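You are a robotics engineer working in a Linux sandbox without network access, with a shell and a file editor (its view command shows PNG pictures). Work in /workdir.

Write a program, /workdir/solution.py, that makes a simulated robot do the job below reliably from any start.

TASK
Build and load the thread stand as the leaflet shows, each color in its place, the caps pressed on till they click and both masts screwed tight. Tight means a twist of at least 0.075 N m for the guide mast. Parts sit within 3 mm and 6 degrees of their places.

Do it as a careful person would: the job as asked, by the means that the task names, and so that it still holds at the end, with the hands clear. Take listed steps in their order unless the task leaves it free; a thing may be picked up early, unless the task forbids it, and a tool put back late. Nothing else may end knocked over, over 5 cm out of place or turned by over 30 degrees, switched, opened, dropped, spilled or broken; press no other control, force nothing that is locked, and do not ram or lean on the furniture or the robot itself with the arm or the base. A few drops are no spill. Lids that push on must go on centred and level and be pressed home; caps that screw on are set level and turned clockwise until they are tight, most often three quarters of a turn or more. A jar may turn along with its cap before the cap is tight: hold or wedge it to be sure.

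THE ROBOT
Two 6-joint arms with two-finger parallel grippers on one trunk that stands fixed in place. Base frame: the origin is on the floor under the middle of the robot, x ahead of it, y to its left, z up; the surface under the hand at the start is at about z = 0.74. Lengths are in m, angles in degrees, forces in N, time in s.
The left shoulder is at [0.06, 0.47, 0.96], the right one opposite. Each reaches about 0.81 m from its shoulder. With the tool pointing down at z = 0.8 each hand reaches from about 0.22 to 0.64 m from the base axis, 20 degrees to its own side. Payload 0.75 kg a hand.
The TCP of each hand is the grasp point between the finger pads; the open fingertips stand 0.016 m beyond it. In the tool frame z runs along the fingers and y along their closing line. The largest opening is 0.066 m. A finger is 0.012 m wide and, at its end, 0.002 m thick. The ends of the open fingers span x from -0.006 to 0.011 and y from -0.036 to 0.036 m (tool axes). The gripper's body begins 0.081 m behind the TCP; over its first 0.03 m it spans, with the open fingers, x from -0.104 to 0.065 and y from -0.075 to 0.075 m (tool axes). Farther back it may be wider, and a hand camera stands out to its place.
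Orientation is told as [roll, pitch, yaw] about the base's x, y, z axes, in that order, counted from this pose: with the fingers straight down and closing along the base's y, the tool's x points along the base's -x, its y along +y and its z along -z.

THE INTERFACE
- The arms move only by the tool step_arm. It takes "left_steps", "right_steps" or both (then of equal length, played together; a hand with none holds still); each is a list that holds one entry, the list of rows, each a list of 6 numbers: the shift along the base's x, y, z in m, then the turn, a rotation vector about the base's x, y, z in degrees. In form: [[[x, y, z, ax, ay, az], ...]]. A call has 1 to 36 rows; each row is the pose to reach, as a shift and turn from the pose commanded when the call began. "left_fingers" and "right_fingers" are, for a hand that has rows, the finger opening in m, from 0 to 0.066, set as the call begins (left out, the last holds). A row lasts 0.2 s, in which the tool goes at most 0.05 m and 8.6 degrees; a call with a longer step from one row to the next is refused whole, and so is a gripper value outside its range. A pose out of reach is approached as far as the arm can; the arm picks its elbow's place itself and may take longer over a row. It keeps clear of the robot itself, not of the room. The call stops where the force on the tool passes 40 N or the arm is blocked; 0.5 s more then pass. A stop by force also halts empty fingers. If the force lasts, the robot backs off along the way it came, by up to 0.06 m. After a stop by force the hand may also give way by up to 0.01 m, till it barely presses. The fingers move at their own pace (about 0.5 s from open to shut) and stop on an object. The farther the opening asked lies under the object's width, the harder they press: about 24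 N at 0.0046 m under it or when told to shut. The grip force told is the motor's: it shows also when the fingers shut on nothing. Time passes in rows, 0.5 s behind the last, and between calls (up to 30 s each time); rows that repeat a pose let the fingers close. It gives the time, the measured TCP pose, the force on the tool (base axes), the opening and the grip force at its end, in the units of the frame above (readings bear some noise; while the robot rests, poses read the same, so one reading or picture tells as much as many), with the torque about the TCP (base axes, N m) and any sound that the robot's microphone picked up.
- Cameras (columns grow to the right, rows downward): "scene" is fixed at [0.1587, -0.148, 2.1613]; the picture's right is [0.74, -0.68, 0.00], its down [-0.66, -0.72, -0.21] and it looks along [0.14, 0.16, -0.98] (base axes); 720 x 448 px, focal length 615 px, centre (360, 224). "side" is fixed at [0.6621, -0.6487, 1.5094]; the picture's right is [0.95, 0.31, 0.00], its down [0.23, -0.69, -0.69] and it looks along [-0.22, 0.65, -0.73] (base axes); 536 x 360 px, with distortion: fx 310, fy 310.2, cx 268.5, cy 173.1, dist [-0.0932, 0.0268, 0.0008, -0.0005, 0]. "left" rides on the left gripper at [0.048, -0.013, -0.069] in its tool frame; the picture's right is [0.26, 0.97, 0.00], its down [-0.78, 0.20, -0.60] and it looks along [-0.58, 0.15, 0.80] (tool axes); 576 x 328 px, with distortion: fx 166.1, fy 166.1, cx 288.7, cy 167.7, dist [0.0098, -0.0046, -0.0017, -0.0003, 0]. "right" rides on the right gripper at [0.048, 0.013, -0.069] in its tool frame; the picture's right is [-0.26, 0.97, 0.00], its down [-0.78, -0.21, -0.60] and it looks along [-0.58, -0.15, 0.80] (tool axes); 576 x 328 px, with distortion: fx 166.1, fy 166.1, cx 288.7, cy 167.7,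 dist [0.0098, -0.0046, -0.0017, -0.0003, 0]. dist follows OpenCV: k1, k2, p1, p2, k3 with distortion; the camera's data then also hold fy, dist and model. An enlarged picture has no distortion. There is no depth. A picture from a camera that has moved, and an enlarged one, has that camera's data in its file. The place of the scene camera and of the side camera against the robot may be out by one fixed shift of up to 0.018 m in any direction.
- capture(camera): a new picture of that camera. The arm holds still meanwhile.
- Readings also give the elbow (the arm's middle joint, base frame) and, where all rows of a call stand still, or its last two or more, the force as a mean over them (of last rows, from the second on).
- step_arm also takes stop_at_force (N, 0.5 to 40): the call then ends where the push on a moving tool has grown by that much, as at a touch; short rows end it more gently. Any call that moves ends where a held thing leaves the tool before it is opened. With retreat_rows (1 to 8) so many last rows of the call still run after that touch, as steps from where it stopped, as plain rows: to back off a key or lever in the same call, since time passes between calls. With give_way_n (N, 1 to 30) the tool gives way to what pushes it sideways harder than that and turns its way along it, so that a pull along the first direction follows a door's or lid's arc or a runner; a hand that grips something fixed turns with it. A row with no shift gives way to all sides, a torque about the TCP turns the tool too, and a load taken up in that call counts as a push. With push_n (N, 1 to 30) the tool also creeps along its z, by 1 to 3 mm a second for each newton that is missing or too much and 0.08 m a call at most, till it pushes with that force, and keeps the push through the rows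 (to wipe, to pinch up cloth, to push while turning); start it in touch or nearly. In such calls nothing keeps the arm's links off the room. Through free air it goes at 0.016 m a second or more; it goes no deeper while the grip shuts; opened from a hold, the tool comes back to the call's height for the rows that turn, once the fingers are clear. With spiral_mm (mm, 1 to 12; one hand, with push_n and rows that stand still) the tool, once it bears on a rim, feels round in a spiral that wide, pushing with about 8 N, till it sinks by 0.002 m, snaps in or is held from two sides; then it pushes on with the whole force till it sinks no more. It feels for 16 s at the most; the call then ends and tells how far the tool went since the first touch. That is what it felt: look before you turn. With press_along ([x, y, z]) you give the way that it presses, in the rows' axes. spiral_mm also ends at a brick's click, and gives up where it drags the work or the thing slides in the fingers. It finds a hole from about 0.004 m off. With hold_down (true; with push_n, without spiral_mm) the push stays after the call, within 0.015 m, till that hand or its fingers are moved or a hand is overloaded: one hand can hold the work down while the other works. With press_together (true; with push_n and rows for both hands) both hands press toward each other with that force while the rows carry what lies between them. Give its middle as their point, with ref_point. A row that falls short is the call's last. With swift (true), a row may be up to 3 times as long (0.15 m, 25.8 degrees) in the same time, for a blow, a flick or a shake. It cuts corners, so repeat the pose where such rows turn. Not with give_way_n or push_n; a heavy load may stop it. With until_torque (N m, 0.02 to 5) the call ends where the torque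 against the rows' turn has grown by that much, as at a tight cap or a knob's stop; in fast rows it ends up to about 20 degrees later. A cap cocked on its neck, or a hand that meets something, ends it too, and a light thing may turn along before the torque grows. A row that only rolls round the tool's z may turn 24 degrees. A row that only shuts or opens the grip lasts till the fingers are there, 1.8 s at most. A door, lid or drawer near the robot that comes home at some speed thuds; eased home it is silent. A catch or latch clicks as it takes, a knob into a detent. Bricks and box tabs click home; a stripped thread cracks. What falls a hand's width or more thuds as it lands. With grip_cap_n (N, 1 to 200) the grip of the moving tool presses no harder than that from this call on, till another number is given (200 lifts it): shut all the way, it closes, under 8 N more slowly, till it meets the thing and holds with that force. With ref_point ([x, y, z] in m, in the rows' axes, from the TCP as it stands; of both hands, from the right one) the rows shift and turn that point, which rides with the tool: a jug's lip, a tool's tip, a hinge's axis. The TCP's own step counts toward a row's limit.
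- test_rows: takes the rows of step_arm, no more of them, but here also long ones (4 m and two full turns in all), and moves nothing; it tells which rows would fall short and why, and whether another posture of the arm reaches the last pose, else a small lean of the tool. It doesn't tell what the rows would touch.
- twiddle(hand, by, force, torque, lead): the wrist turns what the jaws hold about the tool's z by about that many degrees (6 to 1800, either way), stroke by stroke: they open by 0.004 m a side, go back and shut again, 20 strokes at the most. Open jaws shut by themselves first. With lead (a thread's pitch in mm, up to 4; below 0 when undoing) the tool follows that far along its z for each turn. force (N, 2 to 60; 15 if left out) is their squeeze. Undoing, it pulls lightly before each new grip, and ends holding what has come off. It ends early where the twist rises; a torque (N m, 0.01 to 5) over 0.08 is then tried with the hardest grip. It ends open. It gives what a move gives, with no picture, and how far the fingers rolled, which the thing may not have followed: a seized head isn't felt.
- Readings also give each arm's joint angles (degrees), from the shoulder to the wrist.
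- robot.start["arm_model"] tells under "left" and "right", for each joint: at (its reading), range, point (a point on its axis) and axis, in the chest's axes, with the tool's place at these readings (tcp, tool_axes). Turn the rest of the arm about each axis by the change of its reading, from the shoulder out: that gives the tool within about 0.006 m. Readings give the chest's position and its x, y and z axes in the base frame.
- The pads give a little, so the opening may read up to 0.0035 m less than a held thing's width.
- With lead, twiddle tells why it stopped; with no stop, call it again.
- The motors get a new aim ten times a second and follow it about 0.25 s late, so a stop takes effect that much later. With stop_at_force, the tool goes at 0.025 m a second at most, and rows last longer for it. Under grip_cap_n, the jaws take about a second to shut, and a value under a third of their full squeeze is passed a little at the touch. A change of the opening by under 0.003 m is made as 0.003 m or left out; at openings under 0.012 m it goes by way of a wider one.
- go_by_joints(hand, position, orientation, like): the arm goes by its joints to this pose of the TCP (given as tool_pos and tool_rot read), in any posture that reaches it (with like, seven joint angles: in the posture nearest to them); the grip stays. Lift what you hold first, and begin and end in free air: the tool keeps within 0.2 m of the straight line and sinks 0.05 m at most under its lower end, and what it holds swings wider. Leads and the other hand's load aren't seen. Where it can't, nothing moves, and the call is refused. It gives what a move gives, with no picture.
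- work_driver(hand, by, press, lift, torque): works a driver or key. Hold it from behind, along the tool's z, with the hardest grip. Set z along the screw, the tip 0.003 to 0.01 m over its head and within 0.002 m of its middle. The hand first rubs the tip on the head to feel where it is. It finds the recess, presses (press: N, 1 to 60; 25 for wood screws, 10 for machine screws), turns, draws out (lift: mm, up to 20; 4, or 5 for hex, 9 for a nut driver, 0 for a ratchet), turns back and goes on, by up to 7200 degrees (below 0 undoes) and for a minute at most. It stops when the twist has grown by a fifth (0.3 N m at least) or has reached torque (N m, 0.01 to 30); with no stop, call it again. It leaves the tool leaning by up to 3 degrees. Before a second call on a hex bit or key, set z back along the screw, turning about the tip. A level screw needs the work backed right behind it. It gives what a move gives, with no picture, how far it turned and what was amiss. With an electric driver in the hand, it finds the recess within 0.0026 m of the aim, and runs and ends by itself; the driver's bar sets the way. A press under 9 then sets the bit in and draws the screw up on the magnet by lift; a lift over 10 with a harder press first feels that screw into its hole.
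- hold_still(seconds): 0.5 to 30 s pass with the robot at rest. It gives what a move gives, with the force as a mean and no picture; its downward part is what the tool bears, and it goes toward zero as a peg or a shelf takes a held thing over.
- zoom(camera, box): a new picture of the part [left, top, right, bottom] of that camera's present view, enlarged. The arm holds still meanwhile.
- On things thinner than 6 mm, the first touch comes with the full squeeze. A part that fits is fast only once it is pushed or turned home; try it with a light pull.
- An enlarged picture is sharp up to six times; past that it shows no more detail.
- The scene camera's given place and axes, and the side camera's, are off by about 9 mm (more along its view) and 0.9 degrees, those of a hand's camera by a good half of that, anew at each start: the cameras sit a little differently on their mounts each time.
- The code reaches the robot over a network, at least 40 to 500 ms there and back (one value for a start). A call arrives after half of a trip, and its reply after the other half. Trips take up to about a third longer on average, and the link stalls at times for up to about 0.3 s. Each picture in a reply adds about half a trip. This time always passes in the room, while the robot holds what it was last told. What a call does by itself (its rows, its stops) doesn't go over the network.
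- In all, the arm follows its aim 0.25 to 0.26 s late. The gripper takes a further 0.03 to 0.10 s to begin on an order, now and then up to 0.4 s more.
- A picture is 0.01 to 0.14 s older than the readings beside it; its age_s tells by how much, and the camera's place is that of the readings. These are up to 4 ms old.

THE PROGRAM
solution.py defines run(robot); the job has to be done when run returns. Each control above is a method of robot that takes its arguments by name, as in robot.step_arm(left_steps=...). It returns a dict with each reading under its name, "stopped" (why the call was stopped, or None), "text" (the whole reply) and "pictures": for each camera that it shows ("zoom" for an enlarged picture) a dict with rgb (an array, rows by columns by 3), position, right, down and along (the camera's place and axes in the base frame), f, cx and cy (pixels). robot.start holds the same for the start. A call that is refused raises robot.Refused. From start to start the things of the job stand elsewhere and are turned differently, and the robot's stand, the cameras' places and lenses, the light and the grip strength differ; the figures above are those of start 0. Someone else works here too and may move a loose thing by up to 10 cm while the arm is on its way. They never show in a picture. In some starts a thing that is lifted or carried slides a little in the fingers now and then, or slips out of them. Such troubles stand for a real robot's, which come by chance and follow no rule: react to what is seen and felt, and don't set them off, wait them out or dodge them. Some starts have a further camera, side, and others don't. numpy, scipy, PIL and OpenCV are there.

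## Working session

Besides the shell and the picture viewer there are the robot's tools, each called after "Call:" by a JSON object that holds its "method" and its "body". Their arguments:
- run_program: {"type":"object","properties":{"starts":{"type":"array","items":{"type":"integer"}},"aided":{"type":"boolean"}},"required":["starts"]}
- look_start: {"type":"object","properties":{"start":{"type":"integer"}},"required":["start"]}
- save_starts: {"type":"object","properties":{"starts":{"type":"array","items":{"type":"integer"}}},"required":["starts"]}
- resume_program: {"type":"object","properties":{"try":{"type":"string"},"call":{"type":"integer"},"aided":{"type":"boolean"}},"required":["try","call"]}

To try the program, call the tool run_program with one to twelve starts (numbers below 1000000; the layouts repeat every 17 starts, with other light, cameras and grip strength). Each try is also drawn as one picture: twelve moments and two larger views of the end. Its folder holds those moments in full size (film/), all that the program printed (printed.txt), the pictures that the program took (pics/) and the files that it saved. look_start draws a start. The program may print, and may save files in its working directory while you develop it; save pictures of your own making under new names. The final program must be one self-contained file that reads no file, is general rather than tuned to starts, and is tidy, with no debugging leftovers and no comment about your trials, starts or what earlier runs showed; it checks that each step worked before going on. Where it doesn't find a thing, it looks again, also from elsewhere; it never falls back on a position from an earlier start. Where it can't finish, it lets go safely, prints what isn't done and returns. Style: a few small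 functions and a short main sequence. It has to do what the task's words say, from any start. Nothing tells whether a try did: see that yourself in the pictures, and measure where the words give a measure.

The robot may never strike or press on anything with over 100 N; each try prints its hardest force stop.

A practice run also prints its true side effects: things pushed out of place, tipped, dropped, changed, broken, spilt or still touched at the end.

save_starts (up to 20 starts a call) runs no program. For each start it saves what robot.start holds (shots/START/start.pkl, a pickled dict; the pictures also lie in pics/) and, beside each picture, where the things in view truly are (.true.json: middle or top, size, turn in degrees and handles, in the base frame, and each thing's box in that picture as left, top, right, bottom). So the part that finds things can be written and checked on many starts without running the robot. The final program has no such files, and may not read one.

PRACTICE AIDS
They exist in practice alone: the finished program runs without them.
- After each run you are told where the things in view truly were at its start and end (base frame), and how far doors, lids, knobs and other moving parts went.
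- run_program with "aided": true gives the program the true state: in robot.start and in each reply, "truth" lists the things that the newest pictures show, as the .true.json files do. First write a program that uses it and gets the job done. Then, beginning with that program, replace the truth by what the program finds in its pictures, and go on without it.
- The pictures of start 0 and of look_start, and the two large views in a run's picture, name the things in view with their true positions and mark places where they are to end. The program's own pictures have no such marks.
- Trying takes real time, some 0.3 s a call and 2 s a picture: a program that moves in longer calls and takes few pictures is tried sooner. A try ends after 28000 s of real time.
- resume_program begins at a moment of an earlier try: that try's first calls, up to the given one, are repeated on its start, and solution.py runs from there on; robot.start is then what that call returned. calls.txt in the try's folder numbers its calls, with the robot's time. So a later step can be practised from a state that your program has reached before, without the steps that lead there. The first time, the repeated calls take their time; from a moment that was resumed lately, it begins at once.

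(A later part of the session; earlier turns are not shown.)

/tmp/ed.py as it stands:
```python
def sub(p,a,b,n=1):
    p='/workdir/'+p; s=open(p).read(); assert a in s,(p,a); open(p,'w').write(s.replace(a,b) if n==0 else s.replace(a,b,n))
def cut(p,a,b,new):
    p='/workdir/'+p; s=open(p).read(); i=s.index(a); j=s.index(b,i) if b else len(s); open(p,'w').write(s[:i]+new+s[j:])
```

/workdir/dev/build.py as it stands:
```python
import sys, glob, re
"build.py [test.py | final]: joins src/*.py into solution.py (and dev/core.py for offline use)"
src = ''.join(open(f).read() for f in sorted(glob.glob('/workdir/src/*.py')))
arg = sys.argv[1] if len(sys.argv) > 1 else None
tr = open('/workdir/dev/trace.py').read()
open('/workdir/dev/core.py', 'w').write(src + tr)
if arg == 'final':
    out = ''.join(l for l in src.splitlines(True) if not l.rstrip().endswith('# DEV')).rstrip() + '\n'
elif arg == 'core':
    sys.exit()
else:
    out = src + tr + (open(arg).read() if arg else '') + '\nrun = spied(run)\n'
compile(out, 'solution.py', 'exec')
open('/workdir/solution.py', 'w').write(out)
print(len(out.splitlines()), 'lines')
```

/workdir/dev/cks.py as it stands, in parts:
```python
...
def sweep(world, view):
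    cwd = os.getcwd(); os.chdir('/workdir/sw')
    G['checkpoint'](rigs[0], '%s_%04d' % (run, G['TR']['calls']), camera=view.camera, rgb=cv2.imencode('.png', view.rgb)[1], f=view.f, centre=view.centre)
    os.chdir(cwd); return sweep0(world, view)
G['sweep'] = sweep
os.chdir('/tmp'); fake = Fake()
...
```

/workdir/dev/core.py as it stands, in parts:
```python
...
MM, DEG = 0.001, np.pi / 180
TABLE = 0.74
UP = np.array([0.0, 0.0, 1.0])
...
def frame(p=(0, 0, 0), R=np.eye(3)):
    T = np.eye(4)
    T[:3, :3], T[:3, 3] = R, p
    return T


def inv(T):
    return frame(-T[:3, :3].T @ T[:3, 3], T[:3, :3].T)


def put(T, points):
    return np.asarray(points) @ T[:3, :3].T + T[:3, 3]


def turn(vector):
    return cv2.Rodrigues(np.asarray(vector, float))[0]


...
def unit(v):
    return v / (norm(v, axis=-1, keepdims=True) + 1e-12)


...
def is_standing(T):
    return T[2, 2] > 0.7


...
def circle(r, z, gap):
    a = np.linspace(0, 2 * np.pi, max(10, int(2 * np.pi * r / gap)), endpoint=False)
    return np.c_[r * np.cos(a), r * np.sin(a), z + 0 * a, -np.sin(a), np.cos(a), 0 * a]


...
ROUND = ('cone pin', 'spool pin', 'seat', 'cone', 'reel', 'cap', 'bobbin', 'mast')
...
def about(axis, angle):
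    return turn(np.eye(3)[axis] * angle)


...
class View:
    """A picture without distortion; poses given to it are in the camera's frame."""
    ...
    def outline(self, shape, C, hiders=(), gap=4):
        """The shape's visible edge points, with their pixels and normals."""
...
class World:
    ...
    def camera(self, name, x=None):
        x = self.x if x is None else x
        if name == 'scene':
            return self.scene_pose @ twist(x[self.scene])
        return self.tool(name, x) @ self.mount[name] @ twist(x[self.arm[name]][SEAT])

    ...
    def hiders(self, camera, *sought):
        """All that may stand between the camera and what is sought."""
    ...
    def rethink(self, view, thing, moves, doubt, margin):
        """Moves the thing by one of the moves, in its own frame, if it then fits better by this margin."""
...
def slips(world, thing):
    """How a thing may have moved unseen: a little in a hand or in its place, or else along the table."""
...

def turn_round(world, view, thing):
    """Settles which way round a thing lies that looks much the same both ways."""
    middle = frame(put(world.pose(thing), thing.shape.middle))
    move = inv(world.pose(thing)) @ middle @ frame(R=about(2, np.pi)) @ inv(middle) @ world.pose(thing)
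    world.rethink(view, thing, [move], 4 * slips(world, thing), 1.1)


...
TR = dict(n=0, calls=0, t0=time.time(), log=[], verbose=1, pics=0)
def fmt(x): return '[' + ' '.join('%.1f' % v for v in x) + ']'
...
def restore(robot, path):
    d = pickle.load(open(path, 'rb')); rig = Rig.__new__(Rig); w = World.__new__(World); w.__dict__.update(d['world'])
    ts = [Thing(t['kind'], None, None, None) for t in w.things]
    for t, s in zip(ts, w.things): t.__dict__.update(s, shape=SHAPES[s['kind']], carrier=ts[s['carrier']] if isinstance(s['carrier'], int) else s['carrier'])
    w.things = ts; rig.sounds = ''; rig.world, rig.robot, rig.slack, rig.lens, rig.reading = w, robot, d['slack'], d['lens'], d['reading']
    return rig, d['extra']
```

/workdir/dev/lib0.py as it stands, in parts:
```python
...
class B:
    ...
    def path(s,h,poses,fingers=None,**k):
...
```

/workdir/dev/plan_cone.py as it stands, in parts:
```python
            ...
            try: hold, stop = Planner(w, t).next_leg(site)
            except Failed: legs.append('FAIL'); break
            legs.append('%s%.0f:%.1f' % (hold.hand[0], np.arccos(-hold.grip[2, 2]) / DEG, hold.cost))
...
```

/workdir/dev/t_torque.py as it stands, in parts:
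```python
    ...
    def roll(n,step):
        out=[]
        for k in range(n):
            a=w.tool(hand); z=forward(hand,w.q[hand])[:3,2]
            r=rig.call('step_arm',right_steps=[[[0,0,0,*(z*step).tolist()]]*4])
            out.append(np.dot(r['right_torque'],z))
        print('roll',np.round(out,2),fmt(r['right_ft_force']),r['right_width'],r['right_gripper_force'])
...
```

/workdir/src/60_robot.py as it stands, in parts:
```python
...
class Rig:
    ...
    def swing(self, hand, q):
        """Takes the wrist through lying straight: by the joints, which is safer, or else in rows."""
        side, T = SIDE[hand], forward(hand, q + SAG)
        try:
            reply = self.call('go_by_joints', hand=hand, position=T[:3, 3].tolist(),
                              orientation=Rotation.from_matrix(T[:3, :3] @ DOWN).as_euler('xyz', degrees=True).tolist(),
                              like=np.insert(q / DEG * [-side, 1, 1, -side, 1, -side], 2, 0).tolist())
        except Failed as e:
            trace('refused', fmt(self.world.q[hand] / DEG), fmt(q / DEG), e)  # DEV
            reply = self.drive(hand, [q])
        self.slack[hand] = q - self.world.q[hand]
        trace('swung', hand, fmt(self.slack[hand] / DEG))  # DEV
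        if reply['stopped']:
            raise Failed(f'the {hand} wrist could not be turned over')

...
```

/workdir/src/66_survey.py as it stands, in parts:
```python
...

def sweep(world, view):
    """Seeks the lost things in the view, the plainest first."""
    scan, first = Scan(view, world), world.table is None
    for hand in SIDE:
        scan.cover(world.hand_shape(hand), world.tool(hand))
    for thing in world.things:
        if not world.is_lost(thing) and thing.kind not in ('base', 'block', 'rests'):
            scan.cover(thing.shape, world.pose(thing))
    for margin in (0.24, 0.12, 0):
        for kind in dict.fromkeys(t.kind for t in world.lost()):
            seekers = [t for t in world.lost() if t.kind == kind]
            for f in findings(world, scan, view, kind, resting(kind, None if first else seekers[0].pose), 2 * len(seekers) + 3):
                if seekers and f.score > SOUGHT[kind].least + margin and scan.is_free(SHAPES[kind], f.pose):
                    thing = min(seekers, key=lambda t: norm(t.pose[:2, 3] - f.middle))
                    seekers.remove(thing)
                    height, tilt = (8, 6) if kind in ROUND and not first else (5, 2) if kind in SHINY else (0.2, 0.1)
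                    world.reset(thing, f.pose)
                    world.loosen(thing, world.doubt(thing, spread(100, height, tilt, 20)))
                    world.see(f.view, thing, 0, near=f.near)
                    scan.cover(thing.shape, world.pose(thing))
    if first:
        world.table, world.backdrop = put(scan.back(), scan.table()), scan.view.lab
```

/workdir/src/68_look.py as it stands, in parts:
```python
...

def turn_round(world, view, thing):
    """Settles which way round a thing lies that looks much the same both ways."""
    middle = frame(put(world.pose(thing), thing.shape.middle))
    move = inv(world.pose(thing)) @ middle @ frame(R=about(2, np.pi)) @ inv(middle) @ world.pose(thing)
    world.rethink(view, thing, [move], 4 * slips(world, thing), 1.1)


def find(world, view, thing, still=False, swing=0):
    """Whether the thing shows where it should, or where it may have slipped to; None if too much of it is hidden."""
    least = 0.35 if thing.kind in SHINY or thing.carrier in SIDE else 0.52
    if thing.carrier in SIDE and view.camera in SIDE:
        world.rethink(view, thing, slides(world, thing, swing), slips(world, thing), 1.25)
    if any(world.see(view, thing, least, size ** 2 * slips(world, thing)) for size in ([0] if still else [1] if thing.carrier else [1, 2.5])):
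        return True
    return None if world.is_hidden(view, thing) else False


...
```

View /tmp/sw_pins.png

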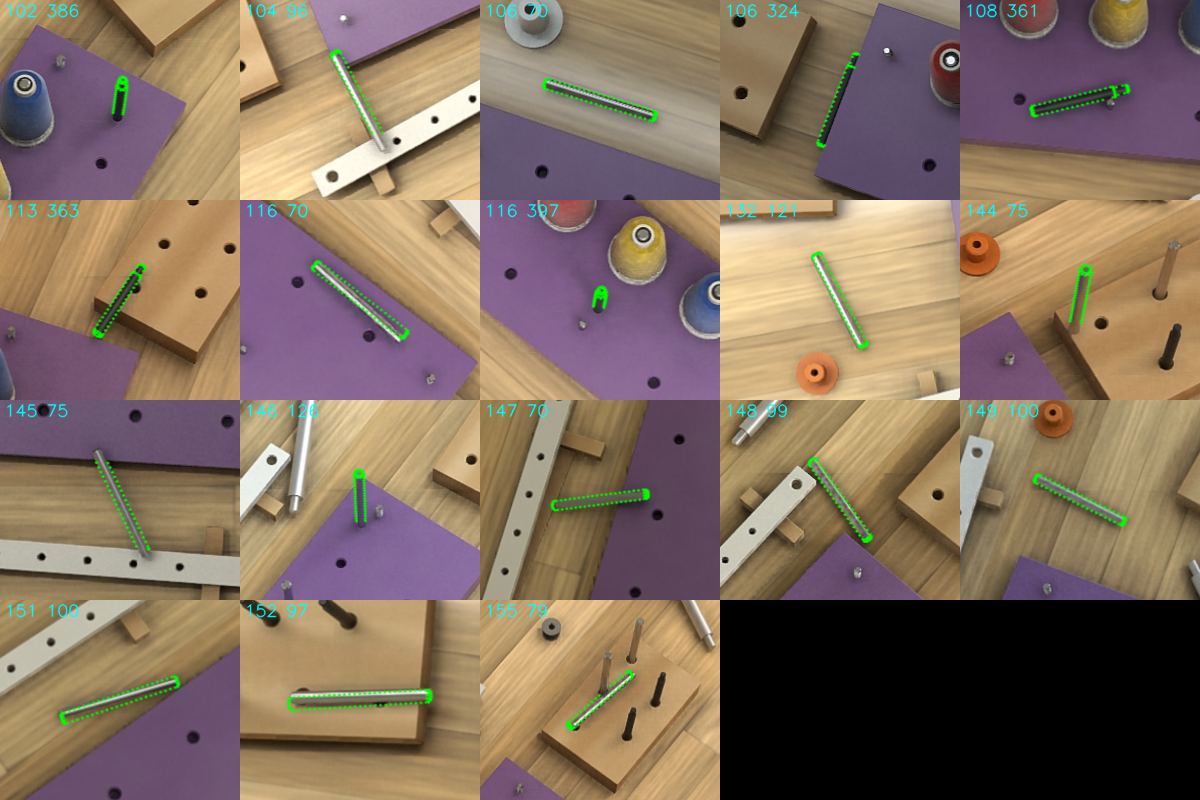

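```bash
cd /workdir; cp /tmp/src_bak5/66_survey.py src/66_survey.py; python - <<'E'
exec(open('/tmp/ed.py').read())
cut('src/68_look.py','def turn_round(','def find(','''def likenesses(world, thing):
    """The moves after which a loose thing looks much the same from above: turned round, or propped up if it can roll."""
    pose = world.pose(thing)
    middle = put(pose, thing.shape.middle)
    sight_line, level = unit(world.camera('scene')[:3, 3] - middle), np.cross(pose[:3, 2], UP)
    propped = [frame(middle + sight_line * lift * MM, turn(level * tilt * DEG))
               for lift, tilt in product(range(-24, 31, 2), range(-33, 34, 3)) if thing.kind in ROUND and not is_standing(pose)]
    return [[inv(pose) @ T @ frame(-middle) @ pose for T in moves] for moves in (propped, [frame(middle, about(2, np.pi))])]


''')
E
sed -e "s/^sweep0 = .*/sweep0 = G['turn_round']/" -e "s/^def sweep(world, view):/def sweep(world, view, thing):\n    if G['TR']['calls'] < 60 or 'pin' not in thing.kind: return sweep0(world, view, thing)/" -e "s#/workdir/sw'#/workdir/sv'#" -e "s/return sweep0(world, view)$/return sweep0(world, view, thing)/" -e "s/^G\['sweep'\] = sweep/G['turn_round'] = sweep/" -e "s/centre=view.centre)/centre=view.centre, index=world.things.index(thing))/" dev/cks.py > dev/ckv.py; tail -12 dev/ckv.py; mkdir -p sv
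(for a in "042_start147 90" "042_start145 90" "042_start151 112" "042_start155 92" ; do python dev/ckv.py $a; done) > /tmp/a.log 2>&1 &
(for a in "042_start152 145" "042_start148 112" "042_start149 112" "040_start104 110"; do python dev/ckv.py $a; done) > /tmp/b.log 2>&1; wait; cat /tmp/a.log /tmp/b.log; ls sv
```

```text
sweep0 = G['turn_round']
def sweep(world, view, thing):
    if G['TR']['calls'] < 60 or 'pin' not in thing.kind: return sweep0(world, view, thing)
    cwd = os.getcwd(); os.chdir('/workdir/sv')
    G['checkpoint'](rigs[0], '%s_%04d' % (run, G['TR']['calls']), camera=view.camera, rgb=cv2.imencode('.png', view.rgb)[1], f=view.f, centre=view.centre, index=world.things.index(thing))
    os.chdir(cwd); return sweep0(world, view, thing)
G['turn_round'] = sweep
os.chdir('/tmp'); fake = Fake()
main = G['run'].__closure__[0].cell_contents
with contextlib.redirect_stdout(open('/tmp/ck_%s_%d.txt' % (run, upto), 'w')):
    try: main(fake)
    except Stop: pass
ck_040_start104_0101.pkl
ck_040_start104_0103.pkl
ck_042_start145_0079.pkl
ck_042_start147_0074.pkl
ck_042_start147_0088.pkl
ck_042_start148_0104.pkl
ck_042_start149_0104.pkl
ck_042_start151_0104.pkl
ck_042_start152_0101.pkl
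ck_042_start155_0084.pkl
```

```bash
cd /workdir; python - <<'E'
exec(open('/tmp/ed.py').read())
sub('src/68_look.py','''            turn_round(world, view, thing)
''','''            for moves in likenesses(world, thing):
                world.rethink(view, thing, moves, 4 * slips(world, thing), 1.1)
''')
sub('src/68_look.py','''    return [[inv(pose) @ T @ frame(-middle) @ pose for T in moves] for moves in (propped, [frame(middle, about(2, np.pi))])]''',
'''    return [[inv(pose) @ T @ frame(-middle) @ pose for T in moves] for moves in (propped, [frame(middle, about(2, np.pi))]) if moves]''')
E
cat > dev/sv_all.py <<'E'
"runs the present close look on the saved moments"
import sys, glob, time; sys.path.insert(0, '/workdir/dev')
from core import *
import core, io, contextlib
core.TR['draw'] = 0
tiles = []
for f in sorted(glob.glob('/workdir/sv/ck_*.pkl')):
  for new in (0, 1):
    rig, e = restore(None, f); w = rig.world
    v = View(e['camera'], cv2.imdecode(e['rgb'], 1), e['f'], e['centre']); t = w.things[e['index']]
    before = fmt(put(w.pose(t), t.shape.middle) / MM), 'up %.2f' % w.pose(t)[2, 2]
    out = io.StringIO(); t0 = time.time()
    with contextlib.redirect_stdout(out):
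        for moves in likenesses(w, t)[0 if new else -1:]:
            w.rethink(v, t, moves, 4 * slips(w, t), 1.1)
        ok = find(w, v, t)
    print(f[-17:-4], new, before, ok, fmt(put(w.pose(t), t.shape.middle) / MM), 'up %.2f' % w.pose(t)[2, 2], '%.1fs' % (time.time() - t0), [l[-60:] for l in out.getvalue().splitlines()][-1:])
  C = inv(w.camera(v.camera)) @ w.pose(t); im = v.rgb.copy()
  for p in v.outline(t.shape, C, w.hiders(v.camera, t), 5)[1]: cv2.circle(im, tuple(int(c) for c in p * 16), 14, (0, 255, 0), -1, cv2.LINE_AA, 4)
  im = cv2.resize(im, (432, 246), interpolation=cv2.INTER_AREA)
  cv2.putText(im, f[-12:-4], (4, 16), 0, .55, (0, 255, 255), 1, cv2.LINE_AA); tiles.append(im[..., ::-1])
tiles += [0 * tiles[0]] * (-len(tiles) % 3)
cv2.imwrite('/tmp/sv.png', np.vstack([np.hstack(tiles[i:i + 3]) for i in range(0, len(tiles), 3)]))
E
python dev/build.py core; python dev/sv_all.py
```

```text
start104_0101 0 ('[547.8 -46.0 744.0]', 'up 0.00') None [547.8 -46.0 744.0] up 0.00 0.1s [' r cone_pin n0 sh 0.00 sur 0.0 d[0.0 0.0 0.0] r[0.0 0.0 0.0]']
start104_0101 1 ('[547.8 -46.0 744.0]', 'up 0.00') True [546.6 -39.7 750.4] up 0.01 6.2s ['ne_pin n53 sh 0.99 sur 0.9 d[-2.1 1.2 6.2] r[-0.6 -0.4 -0.0]']
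start104_0103 0 ('[547.8 -46.0 744.0]', 'up 0.00') True [542.5 -43.6 744.4] up -0.00 0.6s [' n36 sh 0.88 sur 1.5 d[-0.5 5.7 2.5] r[-0.1 0.2 0.1] MOVED 9']
start104_0103 1 ('[547.8 -46.0 744.0]', 'up 0.00') True [542.5 -43.6 744.4] up -0.00 3.3s [' n36 sh 0.88 sur 1.5 d[-0.5 5.7 2.5] r[-0.1 0.2 0.1] MOVED 9']
start145_0079 0 ('[575.5 -90.1 740.4]', 'up -0.02') True [577.4 -88.5 747.3] up -0.04 1.4s ['one_pin n58 sh 0.93 sur 0.8 d[-4.1 2.9 0.9] r[0.3 -1.6 -0.0]']
start145_0079 1 ('[575.5 -90.1 740.4]', 'up -0.02') True [585.2 -82.6 745.6] up -0.25 9.8s ['ne_pin n76 sh 0.84 sur 2.1 d[12.6 0.4 15.5] r[-0.9 -1.9 0.1]']
start147_0074 0 ('[556.9 -21.2 741.1]', 'up -0.03') True [553.0 -0.6 727.0] up -0.26 0.5s ['27 sh 0.47 sur 3.6 d[3.5 27.1 5.3] r[7.9 13.8 0.1] MOVED 102']
start147_0074 1 ('[556.9 -21.2 741.1]', 'up -0.03') True [560.8 -12.7 750.4] up -0.48 6.9s ['cone_pin n90 sh 0.81 sur 1.3 d[4.3 2.2 12.0] r[2.0 0.3 -1.7]']
start147_0088 0 ('[562.0 -14.9 733.2]', 'up -0.31') True [560.6 -12.6 744.8] up -0.37 0.3s ['one_pin n76 sh 0.67 sur 4.1 d[-14.7 3.6 0.4] r[1.5 2.4 -2.0]']
start147_0088 1 ('[562.0 -14.9 733.2]', 'up -0.31') True [562.5 -13.3 749.5] up -0.45 4.0s ['ne_pin n105 sh 0.73 sur 1.4 d[-4.2 -4.3 1.0] r[-1.9 0.2 1.0]']
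start148_0104 0 ('[568.8 -152.1 740.9]', 'up -0.01') True [573.7 -150.7 738.8] up 0.02 0.7s ['6 sh 0.82 sur 1.8 d[3.5 -3.3 -4.5] r[-0.6 -1.7 -0.2] MOVED 7']
start148_0104 1 ('[568.8 -152.1 740.9]', 'up -0.01') True [573.7 -150.7 738.8] up 0.02 4.0s ['6 sh 0.82 sur 1.8 d[3.5 -3.3 -4.5] r[-0.6 -1.7 -0.2] MOVED 7']
start149_0104 0 ('[559.8 -237.2 742.0]', 'up 0.03') True [559.5 -237.0 742.9] up 0.01 0.6s [' cone_pin n90 sh 0.49 sur 2.1 d[5.6 3.3 1.8] r[2.2 -2.2 0.2]']
start149_0104 1 ('[559.8 -237.2 742.0]', 'up 0.03') True [575.3 -229.1 715.1] up -0.03 3.5s ['ne_pin n82 sh 0.83 sur 4.8 d[30.0 9.9 18.2] r[0.1 -5.6 -0.7]']
start151_0104 0 ('[559.6 -95.5 748.6]', 'up 0.01') True [565.2 -97.0 740.4] up 0.02 1.6s ['n93 sh 0.92 sur 2.2 d[8.5 -4.6 0.2] r[1.8 -0.3 0.2] MOVED 14']
start151_0104 1 ('[559.6 -95.5 748.6]', 'up 0.01') True [565.2 -97.0 740.4] up 0.02 8.2s ['n93 sh 0.92 sur 2.2 d[8.5 -4.6 0.2] r[1.8 -0.3 0.2] MOVED 14']
start152_0101 0 ('[551.5 -367.3 769.2]', 'up 0.03') True [551.4 -367.1 769.0] up 0.03 3.1s [' cone_pin n140 sh 0.89 sur 1.0 d[0.7 3.6 1.0] r[0.9 0.6 0.2]']
start152_0101 1 ('[551.5 -367.3 769.2]', 'up 0.03') True [551.4 -367.1 769.0] up 0.03 13.4s [' cone_pin n140 sh 0.89 sur 1.0 d[0.7 3.6 1.0] r[0.9 0.6 0.2]']
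start155_0084 0 ('[499.2 -203.4 769.5]', 'up 0.02') True [502.2 -208.3 766.3] up -0.05 1.8s ['n94 sh 0.82 sur 2.3 d[-0.2 2.0 4.6] r[-2.5 4.2 0.1] MOVED 10']
start155_0084 1 ('[499.2 -203.4 769.5]', 'up 0.02') True [502.2 -208.3 766.3] up -0.05 8.3s ['n94 sh 0.82 sur 2.3 d[-0.2 2.0 4.6] r[-2.5 4.2 0.1] MOVED 10']
```

```bash
cd /workdir; python - <<'E'
exec(open('/tmp/ed.py').read())
cut('src/68_look.py','def likenesses(','def find(','''def likenesses(world, thing):
    """The moves after which a loose thing looks much the same from above: propped up on something, or turned round."""
    pose = world.pose(thing)
    middle = put(pose, thing.shape.middle)
    moved = lambda shift, R: frame(middle + shift, R) @ frame(-middle) @ pose
    if thing.kind in ROUND and not is_standing(pose):
        sight_line, level = unit(world.camera('scene')[:3, 3] - middle), np.cross(pose[:3, 2], UP)
        poses = [moved(sight_line * lift * MM, turn(level * tilt * DEG)) for lift in range(-24, 31, 2) for tilt in range(-33, 34, 3)]
        yield [inv(pose) @ T for T in poses if -3 * MM < put(T, thing.shape.points)[:, 2].min() - TABLE < 28 * MM]
    yield [inv(pose) @ moved(0, about(2, np.pi))]


''')
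sub('dev/sv_all.py',"for moves in likenesses(w, t)[0 if new else -1:]:","for moves in list(likenesses(w, t))[0 if new else -1:]:")
E
python dev/build.py core; python dev/sv_all.py | grep " 1 ("
```

```text
start104_0101 1 ('[547.8 -46.0 744.0]', 'up 0.00') True [546.6 -39.7 750.4] up 0.01 8.2s ['ne_pin n53 sh 0.99 sur 0.9 d[-2.1 1.2 6.2] r[-0.6 -0.4 -0.0]']
start104_0103 1 ('[547.8 -46.0 744.0]', 'up 0.00') True [542.5 -43.6 744.4] up -0.00 3.4s [' n36 sh 0.88 sur 1.5 d[-0.5 5.7 2.5] r[-0.1 0.2 0.1] MOVED 9']
start145_0079 1 ('[575.5 -90.1 740.4]', 'up -0.02') True [585.2 -82.6 745.6] up -0.25 13.9s ['ne_pin n76 sh 0.84 sur 2.1 d[12.6 0.4 15.5] r[-0.9 -1.9 0.1]']
start147_0074 1 ('[556.9 -21.2 741.1]', 'up -0.03') True [561.0 -12.6 750.1] up -0.48 8.8s ['cone_pin n90 sh 0.80 sur 1.2 d[2.8 2.3 12.1] r[2.0 3.3 -0.8]']
start147_0088 1 ('[562.0 -14.9 733.2]', 'up -0.31') True [559.1 -15.7 755.7] up -0.37 3.3s ['cone_pin n111 sh 0.69 sur 1.2 d[2.1 -7.3 0.9] r[0.5 0.7 0.1]']
start148_0104 1 ('[568.8 -152.1 740.9]', 'up -0.01') True [569.6 -150.1 740.1] up 0.06 4.1s [' cone_pin n98 sh 0.80 sur 0.7 d[5.3 2.8 1.2] r[2.0 -0.8 0.2]']
start149_0104 1 ('[559.8 -237.2 742.0]', 'up 0.03') True [568.2 -234.5 732.0] up 0.06 2.7s ['ne_pin n86 sh 0.48 sur 3.6 d[19.6 4.8 10.6] r[2.7 -7.9 -2.3]']
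start151_0104 1 ('[559.6 -95.5 748.6]', 'up 0.01') True [565.2 -97.0 740.4] up 0.02 6.6s ['n93 sh 0.92 sur 2.2 d[8.5 -4.6 0.2] r[1.8 -0.3 0.2] MOVED 14']
start152_0101 1 ('[551.5 -367.3 769.2]', 'up 0.03') True [551.4 -367.1 769.0] up 0.03 11.0s [' cone_pin n140 sh 0.89 sur 1.0 d[0.7 3.6 1.0] r[0.9 0.6 0.2]']
start155_0084 1 ('[499.2 -203.4 769.5]', 'up 0.02') True [502.2 -208.3 766.3] up -0.05 7.3s ['n94 sh 0.82 sur 2.3 d[-0.2 2.0 4.6] r[-2.5 4.2 0.1] MOVED 10']
```

View /tmp/sv.png

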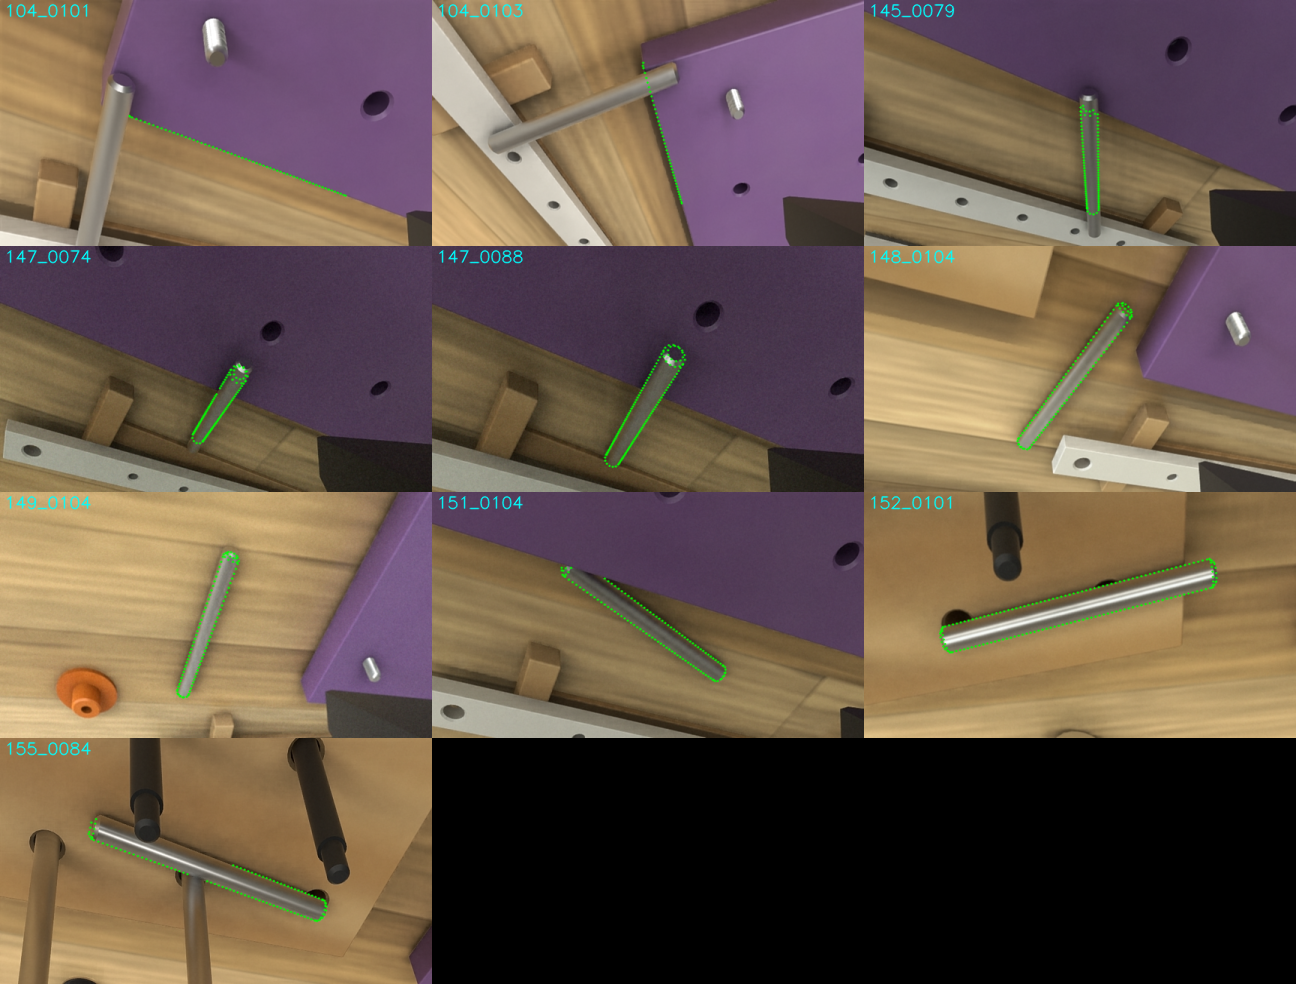

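```bash
cd /workdir; python - <<'E'
exec(open('/tmp/ed.py').read())
old=open('/tmp/src_bak5/68_look.py').read()
tr=old[old.index('def turn_round('):old.index('def find(')]
cut('src/68_look.py','def likenesses(','def find(',tr)
sub('src/68_look.py','''            for moves in likenesses(world, thing):
                world.rethink(view, thing, moves, 4 * slips(world, thing), 1.1)
''','''            turn_round(world, view, thing)
''')
E
diff -r src /tmp/src_bak5 | grep -c '^[<>]'; cat dev/build.py; cat src/10_geometry.py src/30_kinematics.py src/40_vision.py
```

```text
56
import sys, glob, re
"build.py [test.py | final]: joins src/*.py into solution.py (and dev/core.py for offline use)"
src = ''.join(open(f).read() for f in sorted(glob.glob('/workdir/src/*.py')))
arg = sys.argv[1] if len(sys.argv) > 1 else None
tr = open('/workdir/dev/trace.py').read()
open('/workdir/dev/core.py', 'w').write(src + tr)
if arg == 'final':
    out = ''.join(l for l in src.splitlines(True) if not l.rstrip().endswith('# DEV')).rstrip() + '\n'
elif arg == 'core':
    sys.exit()
else:
    out = src + tr + (open(arg).read() if arg else '') + '\nrun = spied(run)\n'
compile(out, 'solution.py', 'exec')
open('/workdir/solution.py', 'w').write(out)
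print(len(out.splitlines()), 'lines')
"""Builds and loads the thread stand.

Edge models of the parts are fitted to enlarged pictures. One Kalman filter turns these fits into the
places of all things and into the errors of the arms and cameras; the arms are steered by that estimate.
"""
import heapq
from collections import namedtuple
from contextlib import suppress
from functools import cached_property, lru_cache
from itertools import chain, islice, permutations, product, takewhile

import cv2
import numpy as np
from scipy.spatial import ConvexHull
from scipy.spatial.transform import Rotation

MM, DEG = 0.001, np.pi / 180
TABLE = 0.74
UP = np.array([0.0, 0.0, 1.0])
norm = np.linalg.norm


class Failed(Exception):
    """A step didn't work."""


# ---------------------------------------------------------------- frames and solids

def frame(p=(0, 0, 0), R=np.eye(3)):
    T = np.eye(4)
    T[:3, :3], T[:3, 3] = R, p
    return T


def inv(T):
    return frame(-T[:3, :3].T @ T[:3, 3], T[:3, :3].T)


def put(T, points):
    return np.asarray(points) @ T[:3, :3].T + T[:3, 3]


def turn(vector):
    return cv2.Rodrigues(np.asarray(vector, float))[0]


def twist(x):
    return frame(x[:3], turn(x[3:6]))


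def untwist(T):
    return np.r_[T[:3, 3], Rotation.from_matrix(T[:3, :3]).as_rotvec()]


def unit(v):
    return v / (norm(v, axis=-1, keepdims=True) + 1e-12)


def raised(T, height):
    return frame([0, 0, height]) @ T


def yaw_of(T):
    return np.arctan2(-T[0, 1], T[1, 1])


def is_standing(T):
    return T[2, 2] > 0.7


def jacobian(f, x, columns=None, step=1e-5):
    value = f(x)
    J = np.zeros((len(value), len(x)))
    for i in range(len(x)) if columns is None else columns:
        nudged = x.copy()
        nudged[i] += step
        J[:, i] = (f(nudged) - value) / step
    return value, J


def circle(r, z, gap):
    a = np.linspace(0, 2 * np.pi, max(10, int(2 * np.pi * r / gap)), endpoint=False)
    return np.c_[r * np.cos(a), r * np.sin(a), z + 0 * a, -np.sin(a), np.cos(a), 0 * a]


class Lathe:
    """A solid turned about z, from its (radius, height) profile in mm, with bores (radius, height, chamfer)."""

    def __init__(self, profile, bores=(), at=(0, 0, 0)):
        self.profile, self.bores = np.reshape(profile, (-1, 2)) * MM, np.reshape(bores, (-1, 3)) * MM
        self.at = np.array(at) * MM
        bands = np.c_[self.profile[:-1], self.profile[1:]]
        self.bands = bands[bands[:, 3] > bands[:, 1]]

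    def edges(self, eye, gap):
        """Points and tangents of its circles and of its outline as seen from eye."""
        eye = eye - self.at
        found = [circle(r, z, gap) for r, z in self.profile]
        for r, z, chamfer in self.bores:
            mouth, throat = circle(r + abs(chamfer), z, gap), circle(r, z - chamfer, gap)
            throat[:, :3] += (eye - throat[:, :3]) * chamfer / (eye[2] - z + chamfer + 1e-9)
            found += [mouth, throat[norm(throat[:, :2], axis=1) < r + 0.7 * abs(chamfer)]]
        for r0, z0, r1, z1 in self.bands:
            cos = (r0 + (r1 - r0) / (z1 - z0) * (eye[2] - z0)) / (norm(eye[:2]) + 1e-9)
            if abs(cos) < 1 and z1 - z0 > 0.7 * gap:
                for a in np.arctan2(eye[1], eye[0]) + np.arccos(cos) * np.array([1, -1]):
                    out = np.array([np.cos(a), np.sin(a), 0])
                    found.append(along(r0 * out + z0 * UP, r1 * out + z1 * UP, gap))
        return np.vstack(found) + np.r_[self.at, 0, 0, 0]

    def hides(self, eye, points, grow):
        """Which of the points lie behind it."""
        d, p = eye - points + 1e-9, points - self.at
        r0, z0, r1, z1 = self.bands.T[:, :, None]
        ta, tb = (z0 - grow - p[:, 2]) / d[:, 2], (z1 + grow - p[:, 2]) / d[:, 2]
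        first, last = np.maximum(np.minimum(ta, tb), 0), np.minimum(np.maximum(ta, tb), 1)
        slope = (r1 - r0) / (z1 - z0)
        r, dr = r0 + grow + slope * (p[:, 2] - z0), slope * d[:, 2]
        a = d[:, 0] ** 2 + d[:, 1] ** 2 - dr ** 2
        b = p[:, 0] * d[:, 0] + p[:, 1] * d[:, 1] - r * dr
        c = p[:, 0] ** 2 + p[:, 1] ** 2 - r ** 2
        nearest = np.clip(-b / np.maximum(a, 1e-12), first, np.maximum(first, last))
        inside = np.min([a * t * t + 2 * b * t + c for t in (first, last, nearest)], 0) < 0
        return ((first < last) & inside).any(0)

    def distance(self, points):
        p = points - self.at
        r0, z0, r1, z1 = self.bands.T[:, :, None]
        z = np.clip(p[:, 2], z0, z1)
        out = np.hypot(p[:, 0], p[:, 1]) - r0 - (r1 - r0) * (z - z0) / (z1 - z0)
        return np.hypot(np.maximum(out, 0), p[:, 2] - z).min(0, initial=1.0)

    def surface(self, gap):
        rings = [np.zeros((0, 3))]
        for r0, z0, r1, z1 in self.bands:
            a = np.linspace(0, 2 * np.pi, max(6, int(2 * np.pi * r0 / gap)), endpoint=False)
            for t in np.linspace(0, 1, 2 + int((z1 - z0) / gap)):
                r = r0 + t * (r1 - r0)
                rings.append(np.c_[r * np.cos(a), r * np.sin(a), z0 + t * (z1 - z0) + 0 * a])
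        return np.vstack(rings) + self.at


class Wedge:
    """A solid between two upright rectangles (x0, x1, y0, y1, z) in mm."""

    def __init__(self, low, high):
        self.corners = np.array([[[[x, y, e[4]] for x in e[:2]] for y in e[2:4]] for e in (low, high)]) * MM
        faces = [np.take(self.corners, side, axis) for axis in range(3) for side in range(2)]
        normals = unit(np.array([np.cross(f[1, 1] - f[0, 0], f[1, 0] - f[0, 1]) for f in faces]))
        middles = np.array([f.mean((0, 1)) for f in faces])
        self.normals = normals * np.sign(((middles - middles.mean(0)) * normals).sum(1))[:, None]
        self.offsets = (self.normals * middles).sum(1)

    def edges(self, eye, gap):
        ends = [np.moveaxis(self.corners, axis, 2).reshape(4, 2, 3) for axis in range(3)]
        return np.vstack([along(a, b, 1.5 * gap) for a, b in np.vstack(ends)])

    def hides(self, eye, points, grow):
        rate = (eye - points) @ self.normals.T + 1e-12
        t = (self.offsets + grow - points @ self.normals.T) / rate
        return np.where(rate < 0, t, 0).max(1, initial=0) < np.where(rate > 0, t, 1).min(1, initial=1)

    def distance(self, points):
        return norm(np.maximum(points @ self.normals.T - self.offsets, 0), axis=1)

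    def surface(self, gap):
        grid = self.corners
        for axis in range(3):
            a, b = np.split(grid, 2, axis)
            steps = np.linspace(0, 1, 2 + int(norm(b - a, axis=-1).max() / gap))
            grid = np.concatenate([a + t * (b - a) for t in steps], axis)
        shell = np.ones(grid.shape[:3], bool)
        shell[1:-1, 1:-1, 1:-1] = False
        return grid[shell]


def box(x0, x1, y0, y1, z0, z1):
    return Wedge((x0, x1, y0, y1, z0), (x0, x1, y0, y1, z1))


def along(a, b, gap):
    n = max(1, int(norm(b - a) / gap + 0.3))
    return np.c_[a + np.outer((np.arange(n) + 0.5) / n, b - a), np.tile(unit(b - a), (n, 1))]


class Shape:
    """A union of solids."""

    def __init__(self, *solids):
        self.solids, self.surfaces = solids, [s.surface(9 * MM) for s in solids]
        self.points = np.vstack(self.surfaces)
        self.middle, self.half = (self.points.max(0) + self.points.min(0)) / 2, np.ptp(self.points, axis=0) / 2
        self.radius = norm(self.points - self.middle, axis=1).max() + 2 * MM

    def hides(self, eye, points, grow=-0.15 * MM):
        hidden = ((self.middle - eye) @ unit(points - eye).T).clip(0) ** 2 > norm(self.middle - eye) ** 2 - self.radius ** 2
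        if hidden.any():
            hidden[hidden] = np.any([s.hides(eye, points[hidden], grow) for s in self.solids], 0)
        return hidden

    def edges(self, eye, gap):
        found = np.vstack([s.edges(eye, gap) for s in self.solids])
        found = found[~self.hides(eye, found[:, :3])]
        return found[:, :3], found[:, 3:]

    def distance(self, points):
        return np.min([s.distance(points) for s in self.solids], 0)


class Wire:
    """Bare edges, given by their ends in mm."""

    def __init__(self, lines):
        self.lines = np.array(lines) * MM
        self.points = self.lines.reshape(-1, 3)
        self.middle = self.points.mean(0)

    def edges(self, eye, gap):
        found = np.vstack([along(a, b, gap) for a, b in self.lines])
        return found[:, :3], found[:, 3:]


# ---------------------------------------------------------------- kinematics

SIDE = {'left': 1, 'right': -1}
OTHER = {'left': 'right', 'right': 'left'}
SHOULDER = {hand: np.array([0.06, 0.47 * side, 0.96]) for hand, side in SIDE.items()}
UPPER, FOREARM, WRIST = np.array([0.06, 0, 0.3]), 0.3, 0.1997
FLANGE = np.array([[0, 0, 1.0], [0, 1, 0], [-1, 0, 0]])
DOWN = np.diag([-1.0, 1, -1])
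LIMITS = np.array([[-170, 170], [-95, 68.5], [28, 165], [-150, 150], [-98, 118], [-168, 168]]) * DEG

# An arm's errors: joint zeros, their passing changes, the shoulder's place, link lengths, the camera's seat.
ZEROS, DRIFT, STAND, LINKS, SEAT = slice(0, 6), slice(6, 12), slice(12, 18), slice(18, 20), slice(20, 26)
DRIFT_SPREAD = np.array([0.04, 0.05, 0.06, 0.15, 0.15, 0.15]) * DEG
ARM_SPREAD = np.r_[np.array([1, 1, 1.2, 3, 3, 3]) * DEG, DRIFT_SPREAD, [8 * MM] * 3, [0.3 * DEG] * 3,
                   [1.5 * MM] * 2, [5 * MM] * 3, [0.4 * DEG] * 3]
NO_ERRORS = np.zeros(len(ARM_SPREAD))


def about(axis, angle):
    return turn(np.eye(3)[axis] * angle)


def links(hand, q, errors=NO_ERRORS):
    """Elbow, wrist and tool pose at the joint readings q."""
    q = q + errors[ZEROS] + errors[DRIFT]
    R = turn(errors[STAND][3:]) @ about(2, q[0]) @ about(1, q[1])
    elbow = SHOULDER[hand] + errors[STAND][:3] + R @ (UPPER + errors[LINKS][0] * UP)
    R = R @ about(1, q[2] - np.pi / 2)
    wrist = elbow + R[:, 0] * (FOREARM + errors[LINKS][1])
    R = R @ about(0, q[3]) @ about(1, q[4]) @ about(0, q[5]) @ FLANGE
    return elbow, wrist, frame(wrist + WRIST * R[:, 2], R)


def forward(hand, q, errors=NO_ERRORS):
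    return links(hand, q, errors)[2]


def backward(hand, T, errors=NO_ERRORS, near=np.zeros(6)):
    """The joint readings, nearest to near, for one or many tool poses; the arm is stretched if they are too far."""
    T = inv(frame(SHOULDER[hand] + errors[STAND][:3], turn(errors[STAND][3:]))) @ T
    x, y, z = (T[..., :3, 3] - WRIST * T[..., :3, 2]).T
    elbow, forearm = UPPER + errors[LINKS][0] * UP, FOREARM + errors[LINKS][1]
    upper, crank = norm(elbow), np.arctan2(elbow[0], elbow[2])
    bend = np.arccos(np.clip((x * x + y * y + z * z - upper ** 2 - forearm ** 2) / (2 * upper * forearm), -1, 0.972))
    waist = np.arctan2(y, x)
    lean = np.arctan2(np.hypot(x, y), z) - np.arctan2(forearm * np.sin(bend), upper + forearm * np.cos(bend))
    back = Rotation.from_euler('yz', np.array([lean + bend - np.pi / 2, waist]).T).inv().as_matrix()
    M = np.moveaxis(back @ T[..., :3, :3] @ FLANGE.T, (-2, -1), (0, 1))
    q = [waist, lean - crank, bend + crank, np.arctan2(M[1, 0], -M[2, 0]), np.arccos(np.clip(M[0, 0], -1, 1)),
         np.arctan2(M[0, 1], M[0, 2])]
    q = np.array(q).T
    q, flipped = [(v - errors[ZEROS] - errors[DRIFT] + np.pi) % (2 * np.pi) - np.pi
                  for v in (q, q * [1, 1, 1, 1, -1, 1] + [0, 0, 0, np.pi, 0, np.pi])]
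    return np.where((norm(q - near, axis=-1) <= norm(flipped - near, axis=-1))[..., None], q, flipped)


def joint_room(q):
    """How far the joints are from their limits, and the wrist from lying straight."""
    return np.minimum(np.minimum(q - LIMITS[:, 0], LIMITS[:, 1] - q).min(-1), abs(q[..., 4]) - 7 * DEG)


def leaning(heading, tilt):
    """The tool's axes when it leans by tilt from straight down toward the heading."""
    return about(2, heading) @ about(1, -tilt) @ DOWN


def bearing(hand, p):
    return np.arctan2(p[1] - SHOULDER[hand][1], p[0] - SHOULDER[hand][0])


# ---------------------------------------------------------------- pictures

# A fitted pose: its twist from the expected one, the picture's information on it, the share of the outline that fits, its merit.
Fit = namedtuple('Fit', 'x information share merit')
NO_FIT = Fit(np.zeros(6), np.zeros((6, 6)), 0.0, 0.0)


def camera_pose(picture):
    U, _, V = np.linalg.svd(np.c_[picture['right'], picture['down'], picture['along']])
    return frame(picture['position'], U @ V)


def view_of(camera, picture):
    return View(camera, picture['rgb'], picture['f'], np.array([picture['cx'], picture['cy']]) - 0.5)


class View:
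    """A picture without distortion; poses given to it are in the camera's frame."""

    def __init__(self, camera, rgb, f, centre):
        self.camera, self.rgb, self.f, self.centre = camera, rgb, f, centre
        self.size, self.tensors = np.array(rgb.shape[1::-1]), {}

    @cached_property
    def lab(self):
        return cv2.cvtColor(self.rgb.astype(np.float32) / 255, cv2.COLOR_RGB2Lab)

    def around(self, points):
        """The part of the view that shows these points."""
        uv = self.pixels(points)
        low, high = np.clip(uv.min(0) - 50, 0, self.size - 9).astype(int), np.maximum(uv.max(0) + 50, 9).astype(int)
        return View(self.camera, self.rgb[low[1]:high[1], low[0]:high[0]], self.f, self.centre - low)

    def pixels(self, points):
        return self.centre + self.f * points[..., :2] / np.maximum(points[..., 2:], 1e-3)

    def shows(self, uv):
        return (uv > 3).all(-1) & (uv < self.size - 4).all(-1)

    def hue(self):
        """Colour, whatever the light's strength."""
        lab = cv2.GaussianBlur(self.lab, (0, 0), 0.8)
        return lab[..., 1:] / (lab[..., :1] + 16)

    def contrast(self, uv, normals, blur):
        """The step in colour across the normals at the pixels uv (n, k, 2)."""
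        if blur not in self.tensors:
            self.tensors[blur] = edge_tensor(self.lab, blur)
        return across(cv2.remap(self.tensors[blur], uv.astype(np.float32), None, cv2.INTER_LINEAR), normals)

    def outline(self, shape, C, hiders=(), gap=4):
        """The shape's visible edge points, with their pixels and normals."""
        eye = inv(C)[:3, 3]
        points, tangents = shape.edges(eye, gap * norm(eye - shape.middle) / self.f)
        seen = put(C, points)
        uv = self.pixels(seen)
        keep = (seen[:, 2] > 0.01) & self.shows(uv)
        for other, pose, grow in hiders:
            back = inv(pose)
            keep[keep] = ~other.hides(back[:3, 3], put(back, seen[keep]), grow)
        way = unit(self.pixels(put(C, points + 1e-4 * tangents)) - uv)
        return points[keep], uv[keep], np.c_[-way[:, 1], way[:, 0]][keep]

    def match(self, uv, normals, reach, blur):
        """The nearest clear edge along each normal, and a weight for it."""
        k = np.arange(-int(2 * reach) - 1, int(2 * reach) + 2) / 2
        e = self.contrast(uv[:, None] + k[:, None] * normals[:, None], normals[:, None], blur)
        inner = e[:, 1:-1]
        merit = np.minimum(inner, 10 + 0.2 * inner) * np.exp(-(k[1:-1] / reach) ** 2)
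        merit *= (inner > e[:, :-2]) & (inner >= e[:, 2:])
        i, j = np.arange(len(uv)), merit.argmax(1) + 1
        a, b, c = e[i, j - 1], e[i, j], e[i, j + 1]
        found = merit.max(1) > 0
        offset = np.where(found, k[j] + 0.25 * (a - c) / np.minimum(a - 2 * b + c, -1e-6), 0)
        return uv + offset[:, None] * normals, found * np.clip((b - 1.5) / 5, 0, 1)

    def slide(self, uv, normals, spread):
        """Merits and shifts of a whole outline whose place has this covariance in pixels."""
        reach = np.minimum(3.5 * np.sqrt(np.diag(spread)) + 2, 130)
        blur = 1.0 if reach.max() < 14 else 1.5 if reach.max() < 35 else 2.5
        shifts = np.stack(np.meshgrid(*[np.arange(-int(r / blur), int(r / blur) + 1) * blur for r in reach]), -1)
        flat, few = shifts.reshape(-1, 2), slice(None, None, 1 + len(uv) // 120)
        merit = np.minimum(self.contrast(uv[few, None] + flat, normals[few, None], blur), 10).mean(0)
        merit *= np.exp(-0.015 * (flat @ np.linalg.inv(spread + np.eye(2)) * flat).sum(1))
        merit = merit.reshape(shifts.shape[:2]).astype(np.float32)
        peaks = (merit == cv2.dilate(merit, np.ones((5, 5)))) & (merit >= 0.8 * merit.max())
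        return zip(merit[peaks], shifts[peaks])


def edge_tensor(lab, blur):
    smooth = cv2.GaussianBlur(lab, (0, 0), blur) * np.float32([1, 1.5, 1.5]) * (blur / 13)
    gx, gy = cv2.Scharr(smooth, -1, 1, 0), cv2.Scharr(smooth, -1, 0, 1)
    return np.dstack([(gx * gx).sum(2), (gx * gy).sum(2), (gy * gy).sum(2)])


def across(tensor, normals):
    (xx, xy, yy), (nx, ny) = np.moveaxis(tensor, -1, 0), np.moveaxis(normals, -1, 0)
    return np.sqrt(np.maximum(3 * (xx * nx * nx + 2 * xy * nx * ny + yy * ny * ny) - 2 * (xx + yy), 0))


def pixel_slopes(view, C, points):
    """How the points' pixels move with a small twist of their frame: (n, 2, 6)."""
    seen = put(C, points)
    moves = np.stack([np.broadcast_to(a, points.shape) for a in np.eye(3)] + [np.cross(a, points) for a in np.eye(3)], 1)
    moves = moves @ C[:3, :3].T
    slopes = (moves[..., :2] - moves[..., 2:] * (seen[:, :2] / seen[:, 2:])[:, None]) * view.f / seen[:, None, 2:]
    return slopes.transpose(0, 2, 1)


def merit_of(shares, shape, C):
    """Grows with the length of outline that fits, and shrinks with that which doesn't."""
    return (shares - 0.25).sum() * norm(put(C, shape.middle))


def glance(view, shape, C, hiders):
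    """The merit of a pose that may be some pixels off."""
    _, uv, normals = view.outline(shape, C, hiders)
    if len(uv) < 12:
        return -np.inf
    edge, weight = view.match(uv, normals, 5, 1.5)
    return merit_of(weight / (1 + (norm(edge - uv, axis=1) / 4) ** 2), shape, C)


def refine(view, shape, C, prior, x, hiders, reaches):
    """Pulls the pose C @ twist(x) onto the edges."""
    for reach in reaches:
        points, uv, normals = view.outline(shape, C @ twist(x), hiders)
        if len(points) < 12:
            return NO_FIT
        edge, weight = view.match(uv, normals, reach, 1.5 if reach > 4 else 1.0)
        J = (pixel_slopes(view, C @ twist(x), points) * normals[:, :, None]).sum(1)
        off, step = ((edge - uv) * normals).sum(1), np.zeros(6)
        for scale in (0.7, 0.4, 0.3, 0.3):
            w = weight / (1 + ((off - J @ step) / (scale * reach)) ** 2)
            H = J.T @ (J * w[:, None])
            step = np.linalg.solve(H + prior, J.T @ (w * off) - prior @ x)
        x = untwist(twist(x) @ twist(step))
    shares = weight * (abs(off - J @ step) < 1)
    return Fit(x, H, shares.mean(), max(merit_of(shares, shape, C @ twist(x)), 0) * np.exp(-0.015 * x @ prior @ x))


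def fit(view, shape, C, spread, hiders=()):
    """Fits a shape that is expected at the pose C with this covariance; as refine, but searches first."""
    points, uv, normals = view.outline(shape, C, hiders)
    if len(points) < 12:
        return NO_FIT
    slopes = pixel_slopes(view, C, points)
    J, prior = slopes.mean(0), np.linalg.inv(spread)
    gain = spread @ J.T @ np.linalg.inv(J @ spread @ J.T + 0.1 * np.eye(2))
    left = spread - gain @ J @ spread
    rest = np.sqrt(np.einsum('nai,ij,naj->n', slopes, left, slopes).mean())
    draws = np.random.default_rng(0).multivariate_normal(np.zeros(6), left, int(min(rest ** 2 / 2, 60)), check_valid='ignore')
    starts = [(np.inf, np.zeros(6))]
    for x in np.vstack([np.zeros(6), draws]):
        uv, normals = view.outline(shape, C @ twist(x), hiders)[1:]
        if len(uv) >= 12:
            starts += [(merit, x + gain @ shift) for merit, shift in view.slide(uv, normals, J @ spread @ J.T)]
    reaches = [r for r in (10, 7, 5) if r < 2.5 * rest] + [3, 2.5, 2, 2]
    fits = [refine(view, shape, C, prior, x, hiders, reaches)
            for _, x in sorted(starts, key=lambda s: -s[0])[:4 + len(draws) // 6]]
    return max(fits, key=lambda f: f.merit)
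```

```bash
cd /workdir; python - <<'E'
exec(open('/tmp/ed.py').read())
sub('src/60_robot.py','except Failed as e:','except Failed:')
sub('src/60_robot.py',", fmt(q / DEG), e)  # DEV",", fmt(q / DEG))  # DEV")
E
python dev/build.py final; python -m pyflakes solution.py 2>&1 | head; awk 'length>130' solution.py | wc -l; awk '{print length}' solution.py | sort -n | tail -5; grep -n "trace\|TR\[\|checkpoint\|DEV\|open(" solution.py; cp solution.py dev/final_043.py
```

```text
1860 lines
python3.13: No module named pyflakes
8
132
133
138
139
142
```

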